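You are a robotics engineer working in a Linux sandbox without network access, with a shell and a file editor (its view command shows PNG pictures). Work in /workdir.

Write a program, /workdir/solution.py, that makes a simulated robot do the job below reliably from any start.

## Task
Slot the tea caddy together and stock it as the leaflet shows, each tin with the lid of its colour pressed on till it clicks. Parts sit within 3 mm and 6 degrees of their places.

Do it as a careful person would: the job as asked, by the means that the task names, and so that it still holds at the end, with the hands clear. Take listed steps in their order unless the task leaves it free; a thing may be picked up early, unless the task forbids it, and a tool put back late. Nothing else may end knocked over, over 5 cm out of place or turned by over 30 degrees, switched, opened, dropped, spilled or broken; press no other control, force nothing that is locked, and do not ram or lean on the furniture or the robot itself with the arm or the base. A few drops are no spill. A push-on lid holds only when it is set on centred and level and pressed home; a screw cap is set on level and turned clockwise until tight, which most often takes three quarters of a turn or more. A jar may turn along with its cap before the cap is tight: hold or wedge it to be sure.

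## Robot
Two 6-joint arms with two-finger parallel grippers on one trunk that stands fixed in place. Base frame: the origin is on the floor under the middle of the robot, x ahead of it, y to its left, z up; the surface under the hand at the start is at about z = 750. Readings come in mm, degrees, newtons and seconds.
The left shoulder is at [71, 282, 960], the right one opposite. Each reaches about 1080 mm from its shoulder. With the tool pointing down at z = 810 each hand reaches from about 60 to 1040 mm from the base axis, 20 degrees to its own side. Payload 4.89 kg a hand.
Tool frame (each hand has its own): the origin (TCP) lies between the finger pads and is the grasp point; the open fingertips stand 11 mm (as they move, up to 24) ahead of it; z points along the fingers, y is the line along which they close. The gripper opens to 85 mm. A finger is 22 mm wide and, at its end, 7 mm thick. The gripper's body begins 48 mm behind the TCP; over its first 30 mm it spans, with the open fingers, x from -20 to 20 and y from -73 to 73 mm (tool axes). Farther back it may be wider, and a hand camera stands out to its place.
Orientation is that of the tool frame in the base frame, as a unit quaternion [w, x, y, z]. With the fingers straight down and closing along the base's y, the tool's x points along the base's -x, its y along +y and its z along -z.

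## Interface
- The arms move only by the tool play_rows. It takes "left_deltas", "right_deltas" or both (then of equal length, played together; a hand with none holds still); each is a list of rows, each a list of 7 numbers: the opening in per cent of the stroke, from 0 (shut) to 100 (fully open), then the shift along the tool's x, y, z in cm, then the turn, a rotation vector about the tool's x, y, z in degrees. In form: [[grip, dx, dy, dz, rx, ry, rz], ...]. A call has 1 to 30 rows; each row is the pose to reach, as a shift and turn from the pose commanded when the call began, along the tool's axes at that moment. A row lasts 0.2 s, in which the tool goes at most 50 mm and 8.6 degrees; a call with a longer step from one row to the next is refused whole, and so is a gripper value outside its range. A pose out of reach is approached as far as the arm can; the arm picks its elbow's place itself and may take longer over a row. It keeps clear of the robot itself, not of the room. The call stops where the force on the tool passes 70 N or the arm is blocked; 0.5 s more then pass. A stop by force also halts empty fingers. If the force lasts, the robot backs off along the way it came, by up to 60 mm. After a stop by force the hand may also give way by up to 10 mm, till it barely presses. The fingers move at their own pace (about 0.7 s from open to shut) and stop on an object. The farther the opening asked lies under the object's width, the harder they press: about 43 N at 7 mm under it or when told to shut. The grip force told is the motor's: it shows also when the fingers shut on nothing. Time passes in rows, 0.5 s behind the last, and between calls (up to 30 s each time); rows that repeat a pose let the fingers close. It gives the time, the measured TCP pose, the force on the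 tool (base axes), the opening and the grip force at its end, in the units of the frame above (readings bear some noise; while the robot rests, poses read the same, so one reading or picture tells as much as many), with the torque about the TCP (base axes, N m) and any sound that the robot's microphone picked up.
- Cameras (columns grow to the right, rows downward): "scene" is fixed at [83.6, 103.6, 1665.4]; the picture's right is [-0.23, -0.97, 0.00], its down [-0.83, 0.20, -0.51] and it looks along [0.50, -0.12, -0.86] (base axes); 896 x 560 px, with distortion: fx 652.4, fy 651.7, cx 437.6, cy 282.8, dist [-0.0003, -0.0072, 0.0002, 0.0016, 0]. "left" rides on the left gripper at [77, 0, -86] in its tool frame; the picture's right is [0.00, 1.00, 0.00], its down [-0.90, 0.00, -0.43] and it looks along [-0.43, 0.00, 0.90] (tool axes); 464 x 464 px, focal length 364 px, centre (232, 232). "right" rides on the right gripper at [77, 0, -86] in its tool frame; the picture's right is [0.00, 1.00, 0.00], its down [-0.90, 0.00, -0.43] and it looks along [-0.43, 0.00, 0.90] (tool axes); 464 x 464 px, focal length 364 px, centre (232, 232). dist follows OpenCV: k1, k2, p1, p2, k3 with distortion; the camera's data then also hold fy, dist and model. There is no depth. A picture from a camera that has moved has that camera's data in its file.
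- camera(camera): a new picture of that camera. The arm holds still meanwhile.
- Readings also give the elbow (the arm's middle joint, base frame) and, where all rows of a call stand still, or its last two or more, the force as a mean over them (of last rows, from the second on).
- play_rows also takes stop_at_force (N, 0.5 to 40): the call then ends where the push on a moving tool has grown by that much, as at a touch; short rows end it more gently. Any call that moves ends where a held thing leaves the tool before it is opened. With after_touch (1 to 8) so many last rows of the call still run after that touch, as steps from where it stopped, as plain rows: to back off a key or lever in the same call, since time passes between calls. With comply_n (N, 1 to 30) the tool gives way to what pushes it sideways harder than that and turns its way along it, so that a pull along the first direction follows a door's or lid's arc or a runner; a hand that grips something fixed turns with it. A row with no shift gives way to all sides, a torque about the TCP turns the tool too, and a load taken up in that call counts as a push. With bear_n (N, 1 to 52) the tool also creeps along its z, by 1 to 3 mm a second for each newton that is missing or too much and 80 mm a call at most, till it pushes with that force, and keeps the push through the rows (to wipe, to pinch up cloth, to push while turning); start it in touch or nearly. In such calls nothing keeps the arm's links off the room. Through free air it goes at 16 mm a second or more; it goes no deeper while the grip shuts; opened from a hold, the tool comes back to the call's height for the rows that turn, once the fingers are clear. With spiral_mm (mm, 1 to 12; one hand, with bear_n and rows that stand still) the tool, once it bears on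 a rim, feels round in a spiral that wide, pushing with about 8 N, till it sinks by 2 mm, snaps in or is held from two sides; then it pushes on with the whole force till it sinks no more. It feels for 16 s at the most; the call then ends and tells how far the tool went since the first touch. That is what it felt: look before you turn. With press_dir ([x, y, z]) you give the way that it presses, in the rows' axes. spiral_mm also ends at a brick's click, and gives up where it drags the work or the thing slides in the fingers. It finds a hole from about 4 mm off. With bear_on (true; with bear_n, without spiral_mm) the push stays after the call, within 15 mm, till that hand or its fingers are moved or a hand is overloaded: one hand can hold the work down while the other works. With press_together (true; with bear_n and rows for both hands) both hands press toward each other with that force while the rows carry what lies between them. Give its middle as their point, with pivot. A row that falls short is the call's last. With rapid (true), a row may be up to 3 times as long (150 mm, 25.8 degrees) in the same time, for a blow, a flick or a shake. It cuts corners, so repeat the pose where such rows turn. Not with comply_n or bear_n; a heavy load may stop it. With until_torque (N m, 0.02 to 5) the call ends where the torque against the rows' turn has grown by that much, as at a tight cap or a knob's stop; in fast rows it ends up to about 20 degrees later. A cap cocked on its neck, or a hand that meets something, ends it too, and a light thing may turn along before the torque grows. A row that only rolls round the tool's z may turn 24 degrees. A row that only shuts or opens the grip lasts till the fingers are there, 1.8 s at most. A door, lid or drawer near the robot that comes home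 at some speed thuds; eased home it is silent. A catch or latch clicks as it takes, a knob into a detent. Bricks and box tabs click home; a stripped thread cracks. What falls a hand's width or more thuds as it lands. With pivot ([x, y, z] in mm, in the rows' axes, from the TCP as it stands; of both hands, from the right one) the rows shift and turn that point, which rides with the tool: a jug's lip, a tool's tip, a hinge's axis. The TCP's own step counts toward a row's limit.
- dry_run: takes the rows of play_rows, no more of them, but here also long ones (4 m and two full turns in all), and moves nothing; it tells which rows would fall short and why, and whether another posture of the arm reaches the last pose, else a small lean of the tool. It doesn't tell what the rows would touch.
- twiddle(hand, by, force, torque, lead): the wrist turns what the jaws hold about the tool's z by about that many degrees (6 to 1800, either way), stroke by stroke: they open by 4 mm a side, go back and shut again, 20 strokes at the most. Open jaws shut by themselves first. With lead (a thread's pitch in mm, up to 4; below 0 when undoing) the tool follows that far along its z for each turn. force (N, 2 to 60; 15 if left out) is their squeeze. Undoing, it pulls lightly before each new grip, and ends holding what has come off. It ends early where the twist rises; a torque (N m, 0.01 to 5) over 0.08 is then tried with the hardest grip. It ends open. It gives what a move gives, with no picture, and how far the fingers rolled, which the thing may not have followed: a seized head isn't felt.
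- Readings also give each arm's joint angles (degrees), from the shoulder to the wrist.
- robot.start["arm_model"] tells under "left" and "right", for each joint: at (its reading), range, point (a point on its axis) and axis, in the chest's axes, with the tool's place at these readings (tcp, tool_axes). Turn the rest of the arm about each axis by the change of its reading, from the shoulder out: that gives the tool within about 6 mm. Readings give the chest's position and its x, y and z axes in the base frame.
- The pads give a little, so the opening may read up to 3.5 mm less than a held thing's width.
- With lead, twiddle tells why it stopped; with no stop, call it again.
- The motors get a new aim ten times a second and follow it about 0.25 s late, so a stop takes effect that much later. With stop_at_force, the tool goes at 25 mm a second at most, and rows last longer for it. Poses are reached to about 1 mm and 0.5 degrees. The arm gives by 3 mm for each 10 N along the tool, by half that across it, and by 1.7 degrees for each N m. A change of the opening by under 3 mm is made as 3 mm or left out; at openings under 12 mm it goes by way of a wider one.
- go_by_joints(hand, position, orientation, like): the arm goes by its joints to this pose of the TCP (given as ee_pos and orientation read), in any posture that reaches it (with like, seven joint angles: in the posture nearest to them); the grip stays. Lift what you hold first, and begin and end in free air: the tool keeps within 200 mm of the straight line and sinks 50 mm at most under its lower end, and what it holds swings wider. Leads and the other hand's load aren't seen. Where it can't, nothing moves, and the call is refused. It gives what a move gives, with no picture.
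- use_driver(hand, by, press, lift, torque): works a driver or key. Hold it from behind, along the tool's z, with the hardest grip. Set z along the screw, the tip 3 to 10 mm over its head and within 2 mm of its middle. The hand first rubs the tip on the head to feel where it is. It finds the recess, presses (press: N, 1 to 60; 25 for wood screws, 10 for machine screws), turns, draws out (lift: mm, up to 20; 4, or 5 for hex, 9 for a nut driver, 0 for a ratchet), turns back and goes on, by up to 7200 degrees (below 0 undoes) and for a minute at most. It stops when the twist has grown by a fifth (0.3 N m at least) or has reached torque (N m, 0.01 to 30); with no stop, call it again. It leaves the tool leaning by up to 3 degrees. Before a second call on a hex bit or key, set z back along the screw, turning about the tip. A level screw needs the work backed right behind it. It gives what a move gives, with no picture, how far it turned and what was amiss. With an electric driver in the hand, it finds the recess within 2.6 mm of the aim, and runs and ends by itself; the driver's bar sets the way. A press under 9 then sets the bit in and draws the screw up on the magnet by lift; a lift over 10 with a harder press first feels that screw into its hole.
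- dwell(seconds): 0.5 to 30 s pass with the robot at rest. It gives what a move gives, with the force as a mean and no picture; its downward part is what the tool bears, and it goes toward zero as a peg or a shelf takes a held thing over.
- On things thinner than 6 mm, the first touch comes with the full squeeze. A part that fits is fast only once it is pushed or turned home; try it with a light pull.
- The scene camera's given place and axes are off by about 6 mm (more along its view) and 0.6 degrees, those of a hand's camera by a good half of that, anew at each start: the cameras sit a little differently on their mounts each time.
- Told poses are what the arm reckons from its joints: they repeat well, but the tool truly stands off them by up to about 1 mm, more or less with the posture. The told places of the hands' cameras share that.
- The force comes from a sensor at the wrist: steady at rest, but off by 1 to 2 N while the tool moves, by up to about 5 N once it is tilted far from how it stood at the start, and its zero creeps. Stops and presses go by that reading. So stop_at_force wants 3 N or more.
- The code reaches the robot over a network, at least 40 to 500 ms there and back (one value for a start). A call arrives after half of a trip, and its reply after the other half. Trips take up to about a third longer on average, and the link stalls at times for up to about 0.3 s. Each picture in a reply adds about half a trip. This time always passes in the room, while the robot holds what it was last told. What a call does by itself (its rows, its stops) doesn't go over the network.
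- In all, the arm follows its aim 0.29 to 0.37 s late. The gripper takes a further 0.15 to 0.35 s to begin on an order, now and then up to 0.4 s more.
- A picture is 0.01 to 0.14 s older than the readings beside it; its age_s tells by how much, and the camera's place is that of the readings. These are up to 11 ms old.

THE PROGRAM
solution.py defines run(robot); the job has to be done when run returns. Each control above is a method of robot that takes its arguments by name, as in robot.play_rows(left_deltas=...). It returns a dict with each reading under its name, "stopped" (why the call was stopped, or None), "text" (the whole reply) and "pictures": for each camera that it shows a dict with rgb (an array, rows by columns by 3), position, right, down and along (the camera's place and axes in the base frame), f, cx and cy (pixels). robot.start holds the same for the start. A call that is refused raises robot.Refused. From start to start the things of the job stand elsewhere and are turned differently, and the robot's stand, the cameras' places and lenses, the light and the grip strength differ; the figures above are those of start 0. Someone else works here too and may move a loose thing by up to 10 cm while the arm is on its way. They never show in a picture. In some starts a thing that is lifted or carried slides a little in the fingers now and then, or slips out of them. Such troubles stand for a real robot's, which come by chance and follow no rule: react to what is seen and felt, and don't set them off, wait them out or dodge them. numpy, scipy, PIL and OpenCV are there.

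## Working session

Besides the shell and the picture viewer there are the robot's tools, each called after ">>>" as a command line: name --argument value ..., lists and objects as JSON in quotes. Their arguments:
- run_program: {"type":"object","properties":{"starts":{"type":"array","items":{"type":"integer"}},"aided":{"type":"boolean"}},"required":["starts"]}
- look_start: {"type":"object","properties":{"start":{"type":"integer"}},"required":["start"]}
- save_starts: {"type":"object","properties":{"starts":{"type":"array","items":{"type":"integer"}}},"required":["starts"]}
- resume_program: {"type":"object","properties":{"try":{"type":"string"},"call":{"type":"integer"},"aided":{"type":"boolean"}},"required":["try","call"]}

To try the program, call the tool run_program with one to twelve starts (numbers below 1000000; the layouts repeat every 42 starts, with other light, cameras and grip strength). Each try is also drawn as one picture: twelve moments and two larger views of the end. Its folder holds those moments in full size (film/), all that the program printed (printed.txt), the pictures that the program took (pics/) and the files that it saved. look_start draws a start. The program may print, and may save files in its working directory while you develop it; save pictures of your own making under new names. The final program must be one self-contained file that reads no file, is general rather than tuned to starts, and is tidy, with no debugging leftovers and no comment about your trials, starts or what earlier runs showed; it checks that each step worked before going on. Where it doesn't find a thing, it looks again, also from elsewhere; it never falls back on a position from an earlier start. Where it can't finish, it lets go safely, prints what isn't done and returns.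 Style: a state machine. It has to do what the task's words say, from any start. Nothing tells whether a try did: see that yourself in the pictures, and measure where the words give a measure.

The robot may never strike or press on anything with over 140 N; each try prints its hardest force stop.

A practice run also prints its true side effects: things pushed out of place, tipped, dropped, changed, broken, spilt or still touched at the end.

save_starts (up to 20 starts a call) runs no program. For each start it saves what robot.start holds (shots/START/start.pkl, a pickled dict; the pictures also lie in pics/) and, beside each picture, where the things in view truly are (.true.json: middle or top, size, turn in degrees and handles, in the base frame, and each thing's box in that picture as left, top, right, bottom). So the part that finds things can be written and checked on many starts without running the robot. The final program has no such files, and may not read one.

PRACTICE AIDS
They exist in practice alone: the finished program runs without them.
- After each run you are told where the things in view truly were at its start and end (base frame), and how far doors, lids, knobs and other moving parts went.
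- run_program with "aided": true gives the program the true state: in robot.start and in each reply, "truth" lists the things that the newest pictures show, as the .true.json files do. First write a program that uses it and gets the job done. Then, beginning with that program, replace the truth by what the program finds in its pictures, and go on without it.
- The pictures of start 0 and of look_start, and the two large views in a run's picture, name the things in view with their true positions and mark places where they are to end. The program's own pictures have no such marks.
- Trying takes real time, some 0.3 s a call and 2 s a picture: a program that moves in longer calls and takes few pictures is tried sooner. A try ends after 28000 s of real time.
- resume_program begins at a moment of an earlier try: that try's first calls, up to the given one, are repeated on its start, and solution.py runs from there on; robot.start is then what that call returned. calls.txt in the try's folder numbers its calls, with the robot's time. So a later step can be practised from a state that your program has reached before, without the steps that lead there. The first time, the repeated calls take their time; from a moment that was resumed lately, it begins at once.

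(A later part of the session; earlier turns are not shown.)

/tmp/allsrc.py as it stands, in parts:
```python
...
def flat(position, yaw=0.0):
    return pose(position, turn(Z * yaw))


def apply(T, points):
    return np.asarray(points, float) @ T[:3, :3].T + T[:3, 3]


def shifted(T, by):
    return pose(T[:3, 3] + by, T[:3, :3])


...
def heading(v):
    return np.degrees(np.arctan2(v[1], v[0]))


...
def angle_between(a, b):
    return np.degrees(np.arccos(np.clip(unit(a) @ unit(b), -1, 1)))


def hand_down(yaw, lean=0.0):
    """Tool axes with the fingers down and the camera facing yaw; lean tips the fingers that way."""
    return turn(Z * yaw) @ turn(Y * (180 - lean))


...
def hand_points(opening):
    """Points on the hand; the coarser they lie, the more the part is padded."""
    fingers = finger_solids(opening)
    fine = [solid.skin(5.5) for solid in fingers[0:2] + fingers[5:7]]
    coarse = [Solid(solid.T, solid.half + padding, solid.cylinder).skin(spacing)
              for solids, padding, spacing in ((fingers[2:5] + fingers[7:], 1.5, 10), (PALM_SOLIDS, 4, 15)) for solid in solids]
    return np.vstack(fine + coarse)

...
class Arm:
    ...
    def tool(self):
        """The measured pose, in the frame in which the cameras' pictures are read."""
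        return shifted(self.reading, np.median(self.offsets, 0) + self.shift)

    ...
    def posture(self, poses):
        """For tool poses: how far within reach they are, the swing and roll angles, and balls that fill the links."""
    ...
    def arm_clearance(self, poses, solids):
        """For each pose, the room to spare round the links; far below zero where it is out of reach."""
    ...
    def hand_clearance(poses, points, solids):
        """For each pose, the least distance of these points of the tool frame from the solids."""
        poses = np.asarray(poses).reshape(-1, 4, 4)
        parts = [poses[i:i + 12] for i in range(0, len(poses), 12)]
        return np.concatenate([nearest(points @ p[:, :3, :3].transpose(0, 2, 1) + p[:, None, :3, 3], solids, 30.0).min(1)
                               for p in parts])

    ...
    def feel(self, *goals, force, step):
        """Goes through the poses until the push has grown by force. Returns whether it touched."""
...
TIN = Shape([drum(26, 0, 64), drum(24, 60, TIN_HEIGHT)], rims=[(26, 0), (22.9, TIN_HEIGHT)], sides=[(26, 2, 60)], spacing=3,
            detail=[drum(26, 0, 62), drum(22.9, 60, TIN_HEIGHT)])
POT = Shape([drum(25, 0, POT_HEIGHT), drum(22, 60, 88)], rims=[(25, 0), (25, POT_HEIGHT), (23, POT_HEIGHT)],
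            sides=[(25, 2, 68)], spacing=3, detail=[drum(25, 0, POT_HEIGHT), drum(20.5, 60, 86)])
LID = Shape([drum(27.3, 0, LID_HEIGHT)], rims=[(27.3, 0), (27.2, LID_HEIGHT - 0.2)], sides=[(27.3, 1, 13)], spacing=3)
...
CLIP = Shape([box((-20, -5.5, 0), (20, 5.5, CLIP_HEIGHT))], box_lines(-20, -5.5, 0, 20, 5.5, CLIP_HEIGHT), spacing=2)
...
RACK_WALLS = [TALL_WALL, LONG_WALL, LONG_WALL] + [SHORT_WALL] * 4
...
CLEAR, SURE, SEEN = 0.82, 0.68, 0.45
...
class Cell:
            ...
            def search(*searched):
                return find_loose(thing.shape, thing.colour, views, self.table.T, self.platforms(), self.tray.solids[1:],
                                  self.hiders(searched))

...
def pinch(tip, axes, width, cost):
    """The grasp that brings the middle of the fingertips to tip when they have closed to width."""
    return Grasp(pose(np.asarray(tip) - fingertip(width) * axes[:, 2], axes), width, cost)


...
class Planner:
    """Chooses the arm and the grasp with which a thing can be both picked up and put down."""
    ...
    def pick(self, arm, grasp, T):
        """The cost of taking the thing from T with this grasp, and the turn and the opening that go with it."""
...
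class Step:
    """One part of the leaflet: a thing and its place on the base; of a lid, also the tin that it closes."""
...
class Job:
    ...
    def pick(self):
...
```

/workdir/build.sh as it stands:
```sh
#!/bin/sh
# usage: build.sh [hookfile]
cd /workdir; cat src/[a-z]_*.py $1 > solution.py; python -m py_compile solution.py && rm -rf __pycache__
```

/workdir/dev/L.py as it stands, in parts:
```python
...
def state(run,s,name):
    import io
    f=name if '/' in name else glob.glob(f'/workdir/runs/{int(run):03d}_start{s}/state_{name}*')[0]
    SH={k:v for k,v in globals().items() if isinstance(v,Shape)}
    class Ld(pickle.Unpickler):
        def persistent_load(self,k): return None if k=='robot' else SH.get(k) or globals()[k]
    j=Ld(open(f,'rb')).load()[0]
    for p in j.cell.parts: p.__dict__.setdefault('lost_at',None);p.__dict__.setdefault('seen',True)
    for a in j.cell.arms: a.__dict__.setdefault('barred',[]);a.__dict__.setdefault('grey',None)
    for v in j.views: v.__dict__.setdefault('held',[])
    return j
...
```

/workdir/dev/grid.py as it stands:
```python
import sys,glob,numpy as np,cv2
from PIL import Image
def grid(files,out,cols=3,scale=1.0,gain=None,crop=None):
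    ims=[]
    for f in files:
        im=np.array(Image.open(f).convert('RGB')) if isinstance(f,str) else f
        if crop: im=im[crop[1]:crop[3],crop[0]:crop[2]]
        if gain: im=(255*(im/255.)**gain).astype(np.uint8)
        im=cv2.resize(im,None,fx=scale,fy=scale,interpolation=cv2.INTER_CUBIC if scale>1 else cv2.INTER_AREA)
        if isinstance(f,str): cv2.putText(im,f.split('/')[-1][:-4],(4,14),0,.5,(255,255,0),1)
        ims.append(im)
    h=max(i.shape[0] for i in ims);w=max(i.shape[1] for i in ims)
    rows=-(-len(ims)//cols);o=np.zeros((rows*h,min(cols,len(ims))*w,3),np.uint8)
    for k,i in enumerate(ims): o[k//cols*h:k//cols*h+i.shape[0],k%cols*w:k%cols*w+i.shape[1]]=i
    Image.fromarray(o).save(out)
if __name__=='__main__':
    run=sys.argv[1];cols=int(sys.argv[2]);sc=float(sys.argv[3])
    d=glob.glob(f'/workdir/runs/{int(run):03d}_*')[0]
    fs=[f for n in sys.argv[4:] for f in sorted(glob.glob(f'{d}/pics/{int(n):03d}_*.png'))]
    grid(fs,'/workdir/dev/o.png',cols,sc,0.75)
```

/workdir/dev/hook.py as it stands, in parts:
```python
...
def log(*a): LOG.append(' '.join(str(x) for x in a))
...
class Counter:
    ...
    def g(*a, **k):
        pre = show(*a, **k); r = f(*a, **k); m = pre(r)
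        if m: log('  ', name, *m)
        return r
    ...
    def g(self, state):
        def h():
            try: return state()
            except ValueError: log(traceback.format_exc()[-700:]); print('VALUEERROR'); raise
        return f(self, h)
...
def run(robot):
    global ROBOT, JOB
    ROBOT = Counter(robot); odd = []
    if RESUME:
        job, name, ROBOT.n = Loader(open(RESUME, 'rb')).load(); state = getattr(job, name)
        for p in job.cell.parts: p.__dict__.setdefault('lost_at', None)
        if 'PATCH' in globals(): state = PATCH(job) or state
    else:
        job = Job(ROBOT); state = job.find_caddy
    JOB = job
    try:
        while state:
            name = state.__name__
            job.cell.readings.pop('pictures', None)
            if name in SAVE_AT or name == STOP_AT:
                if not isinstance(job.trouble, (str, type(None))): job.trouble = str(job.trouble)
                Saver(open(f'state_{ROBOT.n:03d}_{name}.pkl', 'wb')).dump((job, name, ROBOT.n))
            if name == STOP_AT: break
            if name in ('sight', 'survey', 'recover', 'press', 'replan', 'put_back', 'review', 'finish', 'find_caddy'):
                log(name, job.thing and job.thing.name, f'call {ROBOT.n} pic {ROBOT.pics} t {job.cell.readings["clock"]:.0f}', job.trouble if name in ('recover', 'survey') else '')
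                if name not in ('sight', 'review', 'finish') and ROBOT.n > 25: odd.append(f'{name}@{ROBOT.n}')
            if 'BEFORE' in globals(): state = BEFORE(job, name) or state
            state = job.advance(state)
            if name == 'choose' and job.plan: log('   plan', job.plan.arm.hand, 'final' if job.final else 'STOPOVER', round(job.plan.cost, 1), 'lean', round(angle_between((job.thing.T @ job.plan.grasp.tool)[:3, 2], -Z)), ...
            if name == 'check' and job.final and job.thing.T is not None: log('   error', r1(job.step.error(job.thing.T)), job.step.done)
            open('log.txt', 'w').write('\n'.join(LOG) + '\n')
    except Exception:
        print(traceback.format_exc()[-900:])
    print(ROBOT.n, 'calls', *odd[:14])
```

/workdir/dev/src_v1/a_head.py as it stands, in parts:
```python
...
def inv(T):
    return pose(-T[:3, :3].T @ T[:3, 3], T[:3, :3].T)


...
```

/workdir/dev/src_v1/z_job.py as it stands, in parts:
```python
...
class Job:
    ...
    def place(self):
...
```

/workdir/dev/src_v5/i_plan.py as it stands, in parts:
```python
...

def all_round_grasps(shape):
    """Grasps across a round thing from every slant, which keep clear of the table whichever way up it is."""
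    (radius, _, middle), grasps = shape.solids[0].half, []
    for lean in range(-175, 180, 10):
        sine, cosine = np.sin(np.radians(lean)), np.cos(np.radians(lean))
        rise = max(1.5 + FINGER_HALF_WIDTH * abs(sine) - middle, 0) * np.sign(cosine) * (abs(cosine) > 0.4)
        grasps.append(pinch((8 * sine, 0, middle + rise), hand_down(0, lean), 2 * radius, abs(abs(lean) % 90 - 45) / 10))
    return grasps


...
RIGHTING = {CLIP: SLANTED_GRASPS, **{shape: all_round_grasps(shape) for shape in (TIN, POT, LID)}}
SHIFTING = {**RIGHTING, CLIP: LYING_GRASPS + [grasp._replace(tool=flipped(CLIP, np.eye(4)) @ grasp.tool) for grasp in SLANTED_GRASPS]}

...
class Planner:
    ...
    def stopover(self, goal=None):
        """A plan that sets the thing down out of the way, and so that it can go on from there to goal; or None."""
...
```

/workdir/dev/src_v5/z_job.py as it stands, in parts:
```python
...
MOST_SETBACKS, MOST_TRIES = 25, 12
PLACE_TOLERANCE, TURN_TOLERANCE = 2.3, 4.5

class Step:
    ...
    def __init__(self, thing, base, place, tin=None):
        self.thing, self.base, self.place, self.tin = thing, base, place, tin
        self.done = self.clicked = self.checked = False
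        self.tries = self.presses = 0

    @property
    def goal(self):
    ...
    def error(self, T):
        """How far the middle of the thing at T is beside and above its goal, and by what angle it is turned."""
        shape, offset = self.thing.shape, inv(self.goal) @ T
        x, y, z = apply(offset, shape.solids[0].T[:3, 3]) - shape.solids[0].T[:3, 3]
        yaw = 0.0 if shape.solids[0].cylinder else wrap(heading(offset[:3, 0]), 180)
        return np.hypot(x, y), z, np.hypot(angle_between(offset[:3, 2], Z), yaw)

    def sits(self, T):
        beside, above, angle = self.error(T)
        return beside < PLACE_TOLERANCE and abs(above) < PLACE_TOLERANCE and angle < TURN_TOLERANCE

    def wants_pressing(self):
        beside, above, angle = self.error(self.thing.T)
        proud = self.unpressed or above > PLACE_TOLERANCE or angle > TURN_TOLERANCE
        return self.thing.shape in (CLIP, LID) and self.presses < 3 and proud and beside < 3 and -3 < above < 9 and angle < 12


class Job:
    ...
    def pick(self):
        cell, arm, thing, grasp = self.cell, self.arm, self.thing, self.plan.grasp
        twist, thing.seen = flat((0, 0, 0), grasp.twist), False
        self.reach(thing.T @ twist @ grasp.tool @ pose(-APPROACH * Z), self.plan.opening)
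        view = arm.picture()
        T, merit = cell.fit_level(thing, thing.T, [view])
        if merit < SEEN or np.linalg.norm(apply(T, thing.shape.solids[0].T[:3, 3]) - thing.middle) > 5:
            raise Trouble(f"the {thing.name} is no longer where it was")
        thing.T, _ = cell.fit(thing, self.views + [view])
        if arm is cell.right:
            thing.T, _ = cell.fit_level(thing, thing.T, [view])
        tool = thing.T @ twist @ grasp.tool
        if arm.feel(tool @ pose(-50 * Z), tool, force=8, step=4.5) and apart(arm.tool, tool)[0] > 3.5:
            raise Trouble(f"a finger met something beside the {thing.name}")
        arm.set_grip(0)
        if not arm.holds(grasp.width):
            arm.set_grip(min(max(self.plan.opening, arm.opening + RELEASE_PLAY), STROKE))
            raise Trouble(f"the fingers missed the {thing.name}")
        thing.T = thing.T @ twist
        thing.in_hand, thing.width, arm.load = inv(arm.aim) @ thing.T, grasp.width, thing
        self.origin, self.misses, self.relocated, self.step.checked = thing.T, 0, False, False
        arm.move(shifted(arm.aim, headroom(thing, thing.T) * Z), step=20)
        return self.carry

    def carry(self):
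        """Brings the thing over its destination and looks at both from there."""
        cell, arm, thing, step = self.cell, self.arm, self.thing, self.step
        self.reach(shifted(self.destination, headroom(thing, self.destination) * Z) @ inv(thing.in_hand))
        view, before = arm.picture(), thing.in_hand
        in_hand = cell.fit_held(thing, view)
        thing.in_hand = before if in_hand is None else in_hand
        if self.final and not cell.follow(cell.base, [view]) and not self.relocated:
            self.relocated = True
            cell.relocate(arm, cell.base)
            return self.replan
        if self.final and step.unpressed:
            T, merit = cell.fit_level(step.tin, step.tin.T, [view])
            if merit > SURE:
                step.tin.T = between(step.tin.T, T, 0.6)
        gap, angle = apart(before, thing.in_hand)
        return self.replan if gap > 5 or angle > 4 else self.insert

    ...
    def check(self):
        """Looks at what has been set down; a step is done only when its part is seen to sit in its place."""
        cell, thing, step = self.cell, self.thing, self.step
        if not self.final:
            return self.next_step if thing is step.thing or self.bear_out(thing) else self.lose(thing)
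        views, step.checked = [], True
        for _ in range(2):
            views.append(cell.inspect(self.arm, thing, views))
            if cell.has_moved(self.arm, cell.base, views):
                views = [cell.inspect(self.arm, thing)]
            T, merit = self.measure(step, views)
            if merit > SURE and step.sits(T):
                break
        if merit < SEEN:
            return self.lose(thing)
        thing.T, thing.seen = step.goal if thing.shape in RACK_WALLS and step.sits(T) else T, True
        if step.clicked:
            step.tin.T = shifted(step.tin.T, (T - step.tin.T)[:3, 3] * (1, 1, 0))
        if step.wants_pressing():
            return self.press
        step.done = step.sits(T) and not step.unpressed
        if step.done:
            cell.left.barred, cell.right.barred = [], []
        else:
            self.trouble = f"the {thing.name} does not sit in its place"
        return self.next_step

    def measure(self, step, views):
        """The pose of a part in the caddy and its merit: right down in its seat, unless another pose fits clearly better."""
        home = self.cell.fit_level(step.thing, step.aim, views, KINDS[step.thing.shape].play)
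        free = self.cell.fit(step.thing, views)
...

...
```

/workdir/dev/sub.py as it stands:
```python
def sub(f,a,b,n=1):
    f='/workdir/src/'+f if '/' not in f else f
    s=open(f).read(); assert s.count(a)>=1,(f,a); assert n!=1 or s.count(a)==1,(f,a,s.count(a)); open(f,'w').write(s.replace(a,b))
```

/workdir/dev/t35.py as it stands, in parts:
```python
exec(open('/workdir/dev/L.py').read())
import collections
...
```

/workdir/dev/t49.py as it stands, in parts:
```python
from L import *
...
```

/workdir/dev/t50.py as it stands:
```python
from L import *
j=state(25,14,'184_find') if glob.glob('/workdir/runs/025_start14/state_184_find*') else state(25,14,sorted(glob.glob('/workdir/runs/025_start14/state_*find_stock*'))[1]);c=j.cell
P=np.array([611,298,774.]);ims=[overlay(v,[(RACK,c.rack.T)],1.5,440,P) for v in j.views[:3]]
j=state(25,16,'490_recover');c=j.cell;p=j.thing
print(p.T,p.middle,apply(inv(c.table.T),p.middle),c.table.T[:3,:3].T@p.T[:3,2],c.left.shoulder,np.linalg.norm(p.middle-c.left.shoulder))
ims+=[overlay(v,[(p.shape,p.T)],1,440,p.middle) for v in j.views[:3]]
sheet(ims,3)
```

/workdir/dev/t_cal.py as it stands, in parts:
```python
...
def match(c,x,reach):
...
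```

```bash
cd /workdir/dev; cat > t53.py <<'E'
import re,glob,sys,numpy as np,collections
np.set_printoptions(suppress=True,precision=1,linewidth=170)
E=collections.defaultdict(list);n=0;S=[]
for d in sorted(sum([glob.glob(f'/workdir/runs/{r:03d}_*') for r in map(int,sys.argv[1:])],[])):
    cur=''
    try: Ls=open(d+'/log.txt').read().split('\n')
    except: continue
    n+=1
    for l in Ls:
        if l.startswith('sight'): cur=l[6:l.index(' call')]
        m=re.match(r'   error \[([-\d.]+), ([-\d.]+), ([-\d.]+)\] (\w+)',l)
        if m: E[cur.split()[-1]].append(float(m[1]))
        m=re.match(r'recover (.*) call (\d+) pic.*slipped',l)
        if m:
            B=open(d+'/trace.txt').read().split('#')[1:];k=[i for i,b in enumerate(B) if b.startswith(m[2]+' ')]
            if not k: continue
            k=k[0];g=lambda b,key: np.array(eval(re.search(key+r': (.*)',b)[1]))
            h='left' if g(B[k-1],'left_gripper_force')>5 else 'right'
            j=k-1
            while j>0 and g(B[j-1],h+'_gripper_force')>5 and abs(g(B[j-1],h+'_opening')-g(B[k-1],h+'_opening'))<2: j-=1
            D=g(B[k],h+'_ee_pos')-g(B[j],h+'_ee_pos')
            S.append((m[1].split()[-1] if 'wall' not in m[1] else m[1],d.split('/')[-1],k-j,round(D[2]),round(np.hypot(*D[:2]))))
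for k,v in E.items(): print(k,len(v),np.percentile(v,[50,75,90,97,100]))
print(n,'starts',len(S),'slips')
for k in sorted({s[0] for s in S}): print(k,[s[1:] for s in S if s[0]==k])
E
python t53.py 14 15 16 17 18 19 20 24 25
```

```text
Traceback (most recent call last):
  File "/workdir/dev/t53.py", line 15, in <module>
    B=open(d+'/trace.txt').read().split('#')[1:];k=[i for i,b in enumerate(B) if b.startswith(m[2]+' ')]
      ~~~~^^^^^^^^^^^^^^^^
FileNotFoundError: [Errno 2] No such file or directory: '/workdir/runs/015_start12/trace.txt'
```

```bash
cd /workdir/dev; ls ../runs/*/trace.txt | cut -d/ -f3 | cut -c1-3 | uniq -c; python t53.py 17 18 19 20 24 25
```

```text
      4 017
      4 018
      5 019
      6 020
      1 021
      1 022
      1 023
      2 024
      8 025
wall 203 [ 0.   0.   0.   0.6 12.6]
clip 77 [0.7 1.1 1.5 1.9 1.9]
tin 76 [1.  1.5 2.1 2.8 5.7]
lid 116 [1.1 1.8 2.1 2.6 3.1]
pot 55 [0.7 1.1 1.6 2.2 2.9]
29 starts 18 slips
lid [('018_start12', 1, 58, 0), ('018_start20', 1, 58, 0), ('018_start7', 1, 57, 0), ('020_start9', 1, 92, 0)]
long wall [('020_start20', 1, 82, 0), ('025_start14', 1, 87, 0)]
pot [('020_start1', 1, 90, 0), ('020_start9', 1, 95, 0), ('025_start16', 2, 143, 108)]
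short wall [('017_start7', 3, 42, 335), ('017_start7', 3, 39, 1), ('017_start7', 1, 84, 1), ('018_start12', 1, 91, 0), ('020_start20', 1, 85, 0), ('020_start29', 1, 81, 0)]
tin [('020_start1', 1, 84, 0), ('020_start20', 1, 95, 1), ('025_start4', 1, 78, 0)]
```

```bash
cd /workdir/dev; python - <<'E'
from sub import sub
sub('z_job.py','PLACE_TOLERANCE, TURN_TOLERANCE = 2.3, 4.5','HEIGHT_TOLERANCE, TURN_TOLERANCE = 2.3, 4.5\n# How far beside its place a part may be left: at first, and at the most if it is hard to set right.\nLEAST_LEEWAY, MOST_LEEWAY = 1.7, 2.8')
sub('z_job.py','        self.tries = self.presses = 0\n','        self.tries = self.presses = 0\n        self.leeway = LEAST_LEEWAY\n')
sub('z_job.py','''    def sits(self, T):
        beside, above, angle = self.error(T)
        return beside < PLACE_TOLERANCE and abs(above) < PLACE_TOLERANCE and angle < TURN_TOLERANCE
''','''    def sits(self, T, leeway=None):
        beside, above, angle = self.error(T)
        return beside < (leeway or self.leeway) and abs(above) < HEIGHT_TOLERANCE and angle < TURN_TOLERANCE

    def wants_sliding(self):
        return self.thing.shape not in RACK_WALLS and not self.unpressed and self.sits(self.thing.T, leeway=9)
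''')
sub('z_job.py','above > PLACE_TOLERANCE','above > HEIGHT_TOLERANCE')
sub('z_job.py','''self.step.checked = thing.T, 0, False, False
''','''self.step.checked = thing.T, 0, False, False
        if self.final and self.step.wants_sliding():
            return self.slide
''')
sub('z_job.py','''    def carry(self):
''','''    def slide(self):
        """Shifts a part that is down in the caddy already to the middle of its place."""
        self.arm.feel(shifted(self.arm.aim, (self.destination - self.thing.T)[:3, 3] * (1, 1, 0)), force=10, step=1.5)
        return self.release

    def carry(self):
''')
sub('z_job.py','''            self.trouble = f"the {thing.name} does not sit in its place"
''','''            self.trouble, step.leeway = f"the {thing.name} does not sit in its place", min(step.leeway + 0.3, MOST_LEEWAY)
''')
sub('z_job.py','''                T, merit = self.measure(step, views)
                if merit < SEEN or not step.sits(T):
''','''                (T, merit), step.leeway = self.measure(step, views), MOST_LEEWAY
                if merit < SEEN or not step.sits(T):
''')
sub('/workdir/dev/hook.py',"'press', 'replan'","'press', 'slide', 'replan'")
sub('/workdir/dev/hook.py',"if name not in ('sight', 'review', 'finish')","if name not in ('sight', 'slide', 'review', 'finish')")
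sub('/workdir/dev/L.py',"    for v in j.views: v.__dict__","    for p in j.steps: p.__dict__.setdefault('leeway',1.7)\n    for v in j.views: v.__dict__")
E
python t50.py
```

```text
[[  -0.85   -0.     -0.53 1062.01]
 [  -0.53   -0.      0.85   47.05]
 [  -0.      1.      0.    774.57]
 [   0.      0.      0.      1.  ]] [1043.55   76.79  774.57] [512.97 539.54  25.  ] [-0.97  0.23  0.  ] [ 60.2 420.2 960. ] 1057.9681311680706
```

View /workdir/dev/o.png

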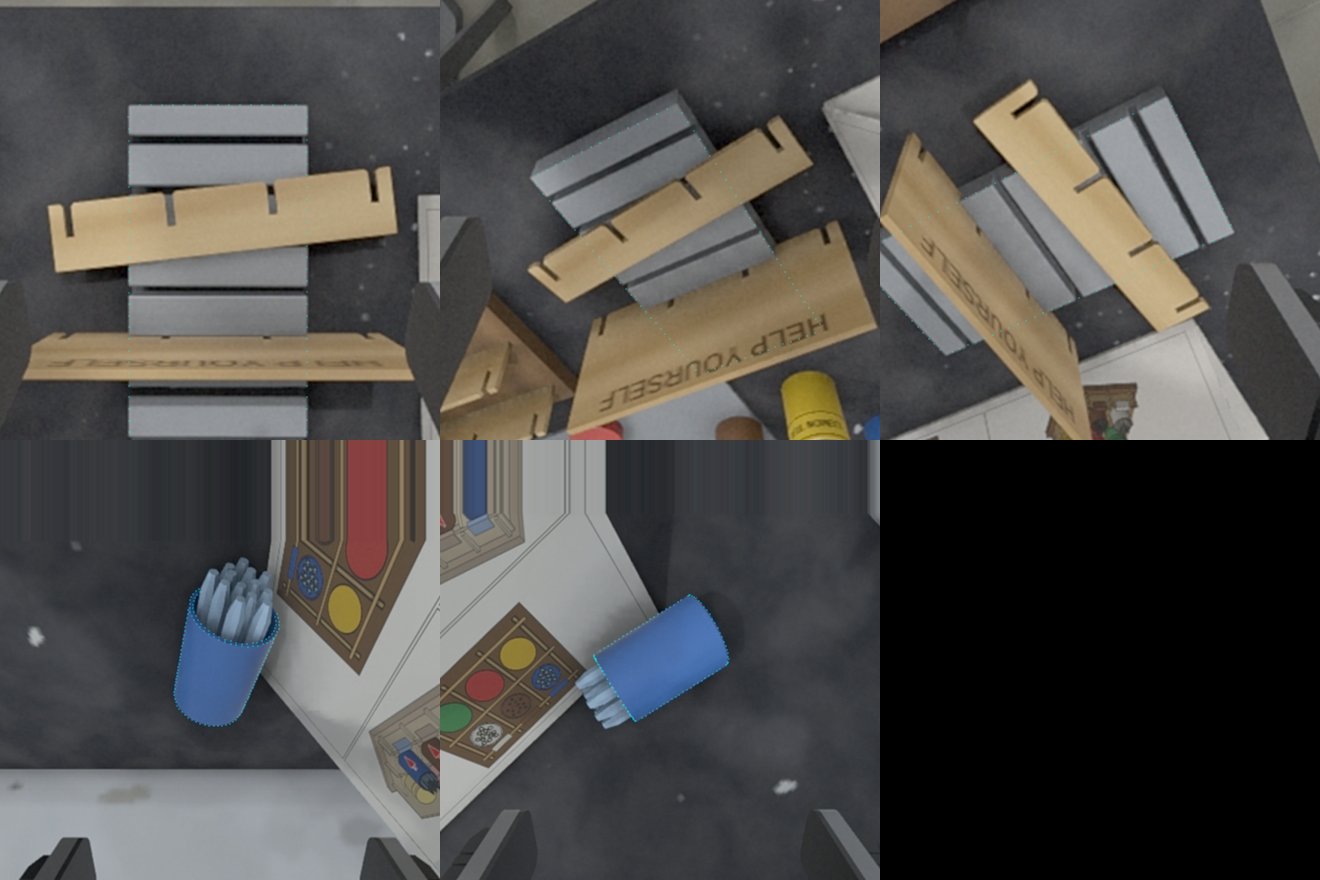

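```bash
cd /workdir/dev; cat > t54.py <<'E'
from L import *
j=state(25,16,'490_recover');c=j.cell;p=j.thing;c.unexplored=[]
for a in c.arms: a.barred=[]
pl=Planner(c,p)
def gs(h):
    return [pinch((8*np.sin(np.radians(lean)),0,h),hand_down(0,lean),50,0) for lean in range(-175,180,10)]
for h in (4,10,16,22,35,50,60):
  for a in c.arms:
    t=time.time();r=[(round(pl.pick(a,g,p.T)[0],1),l) for g,l in zip(gs(h),range(-175,180,10))]
    print(h,a.hand,[x for x in r if x[0]<np.inf],round(time.time()-t,1))
E
python t54.py
```

```text
4 left [] 0.5
4 right [] 0.5
10 left [] 0.5
10 right [] 0.5
16 left [] 0.6
16 right [] 0.7
22 left [] 0.6
22 right [] 0.6
35 left [] 0.5
35 right [] 0.6
50 left [] 0.5
50 right [] 0.6
60 left [] 0.5
60 right [] 0.6
```

```bash
cd /workdir/dev; cat >> t54.py <<'E'
E
cat > t54.py <<'E'
from L import *
j=state(25,16,'490_recover');c=j.cell;p=j.thing;c.unexplored=[]
for a in c.arms: a.barred=[]
pl=Planner(c,p)
print(apply(inv(c.table.T),c.leaflet.T[:3,3]),heading(c.leaflet.T[:3,0])-heading(c.table.T[:3,0]),apply(inv(c.leaflet.T),p.middle))
for a in c.arms:
  for h in (10,35):
    P=np.array([p.T@t@pinch((8*np.sin(np.radians(l)),0,h),hand_down(0,l),50,0).tool for l in range(-175,180,10) for t in pl.turns])
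    ok=(P[:,2,2]<-.1);w=a.posture(P)[0];sp=a.arm_clearance(P,pl.room)
    print(a.hand,h,ok.sum(),(ok&(w>0)).sum(),(ok&(sp>0)).sum())
    I=np.flatnonzero(ok&(sp>0));g=a.hand_clearance(P[I],hand_points(61),pl.room) if len(I) else []
    for k in np.argsort(g)[::-1][:5]: print('   ',P[I[k],:3,2],P[I[k],2,1].round(2),round(g[k],1),round(sp[I[k]]))
E
python t54.py
```

```text
[326.97 566.7    0.  ] -1.5348018629650255 [186.66 -22.17  25.  ]
left 10 344 18 0
left 35 344 46 6
    [ 0.61 -0.12 -0.78] 0.5 -2.2 2
    [ 0.61 -0.12 -0.78] -0.5 -2.2 2
    [ 0.65 -0.27 -0.71] 0.5 -3.2 10
    [ 0.65 -0.27 -0.71] -0.5 -3.2 10
    [ 0.77 -0.02 -0.64] 0.71 -8.6 9
right 10 344 0 0
right 35 344 0 0
```

```bash
cd /workdir/dev; cat > t54.py <<'E'
from L import *
j=state(25,16,'490_recover');c=j.cell;p=j.thing;c.unexplored=[]
for a in c.arms: a.barred=[]
pl=Planner(c,p);a=c.left
for h in (15,20,25,30,35,45):
  for d in (8,0,-5):
    P=np.array([p.T@flat((0,0,0),t)@pinch((d*np.sin(np.radians(l)),0,h),hand_down(0,l),50,0).tool for l in range(-175,180,10) for t in range(0,360,15)])
    ok=(P[:,2,2]<-.1);w=a.posture(P)[0];sp=a.arm_clearance(P,pl.room)
    I=np.flatnonzero(ok&(sp>0));g=a.hand_clearance(P[I],hand_points(56),pl.room) if len(I) else []
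    for k in np.argsort(g)[::-1][:1]: print(h,d,'   ',P[I[k],:3,2],P[I[k],2,1].round(2),round(g[k],1),round(sp[I[k]]))
E
python t54.py
```

```text
15 8     [ 0.65 -0.27 -0.71] -0.5 -2.8 1
15 0     [ 0.65 -0.27 -0.71] 0.5 2.9 4
15 -5     [ 0.65 -0.27 -0.71] -0.5 6.4 6
20 8     [ 0.65 -0.27 -0.71] -0.5 -2.8 5
20 0     [ 0.65 -0.27 -0.71] -0.5 2.9 8
20 -5     [ 0.65 -0.27 -0.71] -0.5 6.4 10
25 8     [ 0.65 -0.27 -0.71] -0.5 -2.8 9
25 0     [ 0.65 -0.27 -0.71] -0.5 2.9 12
25 -5     [ 0.65 -0.27 -0.71] -0.5 6.4 14
30 8     [ 0.65 -0.27 -0.71] -0.5 -2.8 10
30 0     [ 0.61 -0.12 -0.78] -0.5 4.4 0
30 -5     [ 0.61 -0.12 -0.78] -0.5 8.3 2
35 8     [ 0.61 -0.12 -0.78] 0.5 -1.9 2
35 0     [ 0.61 -0.12 -0.78] -0.5 4.4 4
35 -5     [ 0.61 -0.12 -0.78] -0.5 8.3 6
45 8     [ 0.61 -0.12 -0.78] -0.5 -1.9 10
45 0     [ 0.61 -0.12 -0.78] -0.5 4.1 12
45 -5     [ 0.61 -0.12 -0.78] -0.5 8.0 14
```

```bash
cd /workdir/dev; python - <<'E'
from sub import sub
sub('i_plan.py','def all_round_grasps(shape):','def all_round_grasps(shape, places=(0,)):')
sub('i_plan.py','    for lean in range(-175, 180, 10):\n','    for lean, depth, place in itertools.product(range(-175, 180, 10), (8, 1), places):\n')
sub('i_plan.py','''pinch((8 * sine, 0, middle + rise), hand_down(0, lean), 2 * radius, abs(abs(lean) % 90 - 45) / 10))''','''pinch((depth * sine, 0, middle + rise + place), hand_down(0, lean), 2 * radius,
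                            abs(abs(lean) % 90 - 45) / 10 + 8 - depth + abs(place) / 4))''')
sub('i_plan.py','''SHIFTING = {**RIGHTING, CLIP: LYING''','''SHIFTING = {LID: RIGHTING[LID], **{shape: all_round_grasps(shape, (0, 20, -20)) for shape in (TIN, POT)},
            CLIP: LYING''')
E
cat > t54.py <<'E'
from L import *
j=state(25,16,'490_recover');c=j.cell;p=j.thing;c.unexplored=[]
for a in c.arms: a.barred=[]
pl=Planner(c,p);t=time.time()
r=pl.stopover(j.step.aim)
print(r and (r.arm.hand,round(r.cost,1),round(angle_between(r.grasp.tool[:3,2],-Z)),round(angle_between(r.target[:3,2],Z))),round(time.time()-t,1))
E
python t54.py; python t49.py
```

```text
('left', np.float64(22.3), 55, 0) 2.5
red tin 0.91 [-3.38 -0.37 -4.51] 60 False 1.6
      False ('left', np.float64(7.5), 75, 90) 10.1
blue pot 0.81 [ 8.43 -3.07 -0.9 ] 90 False 2.0
      False ('left', np.float64(23.0), 65, 0) 4.0
```

```bash
cd /workdir; ./build.sh dev/hook.py
```

```text
(no output)
```

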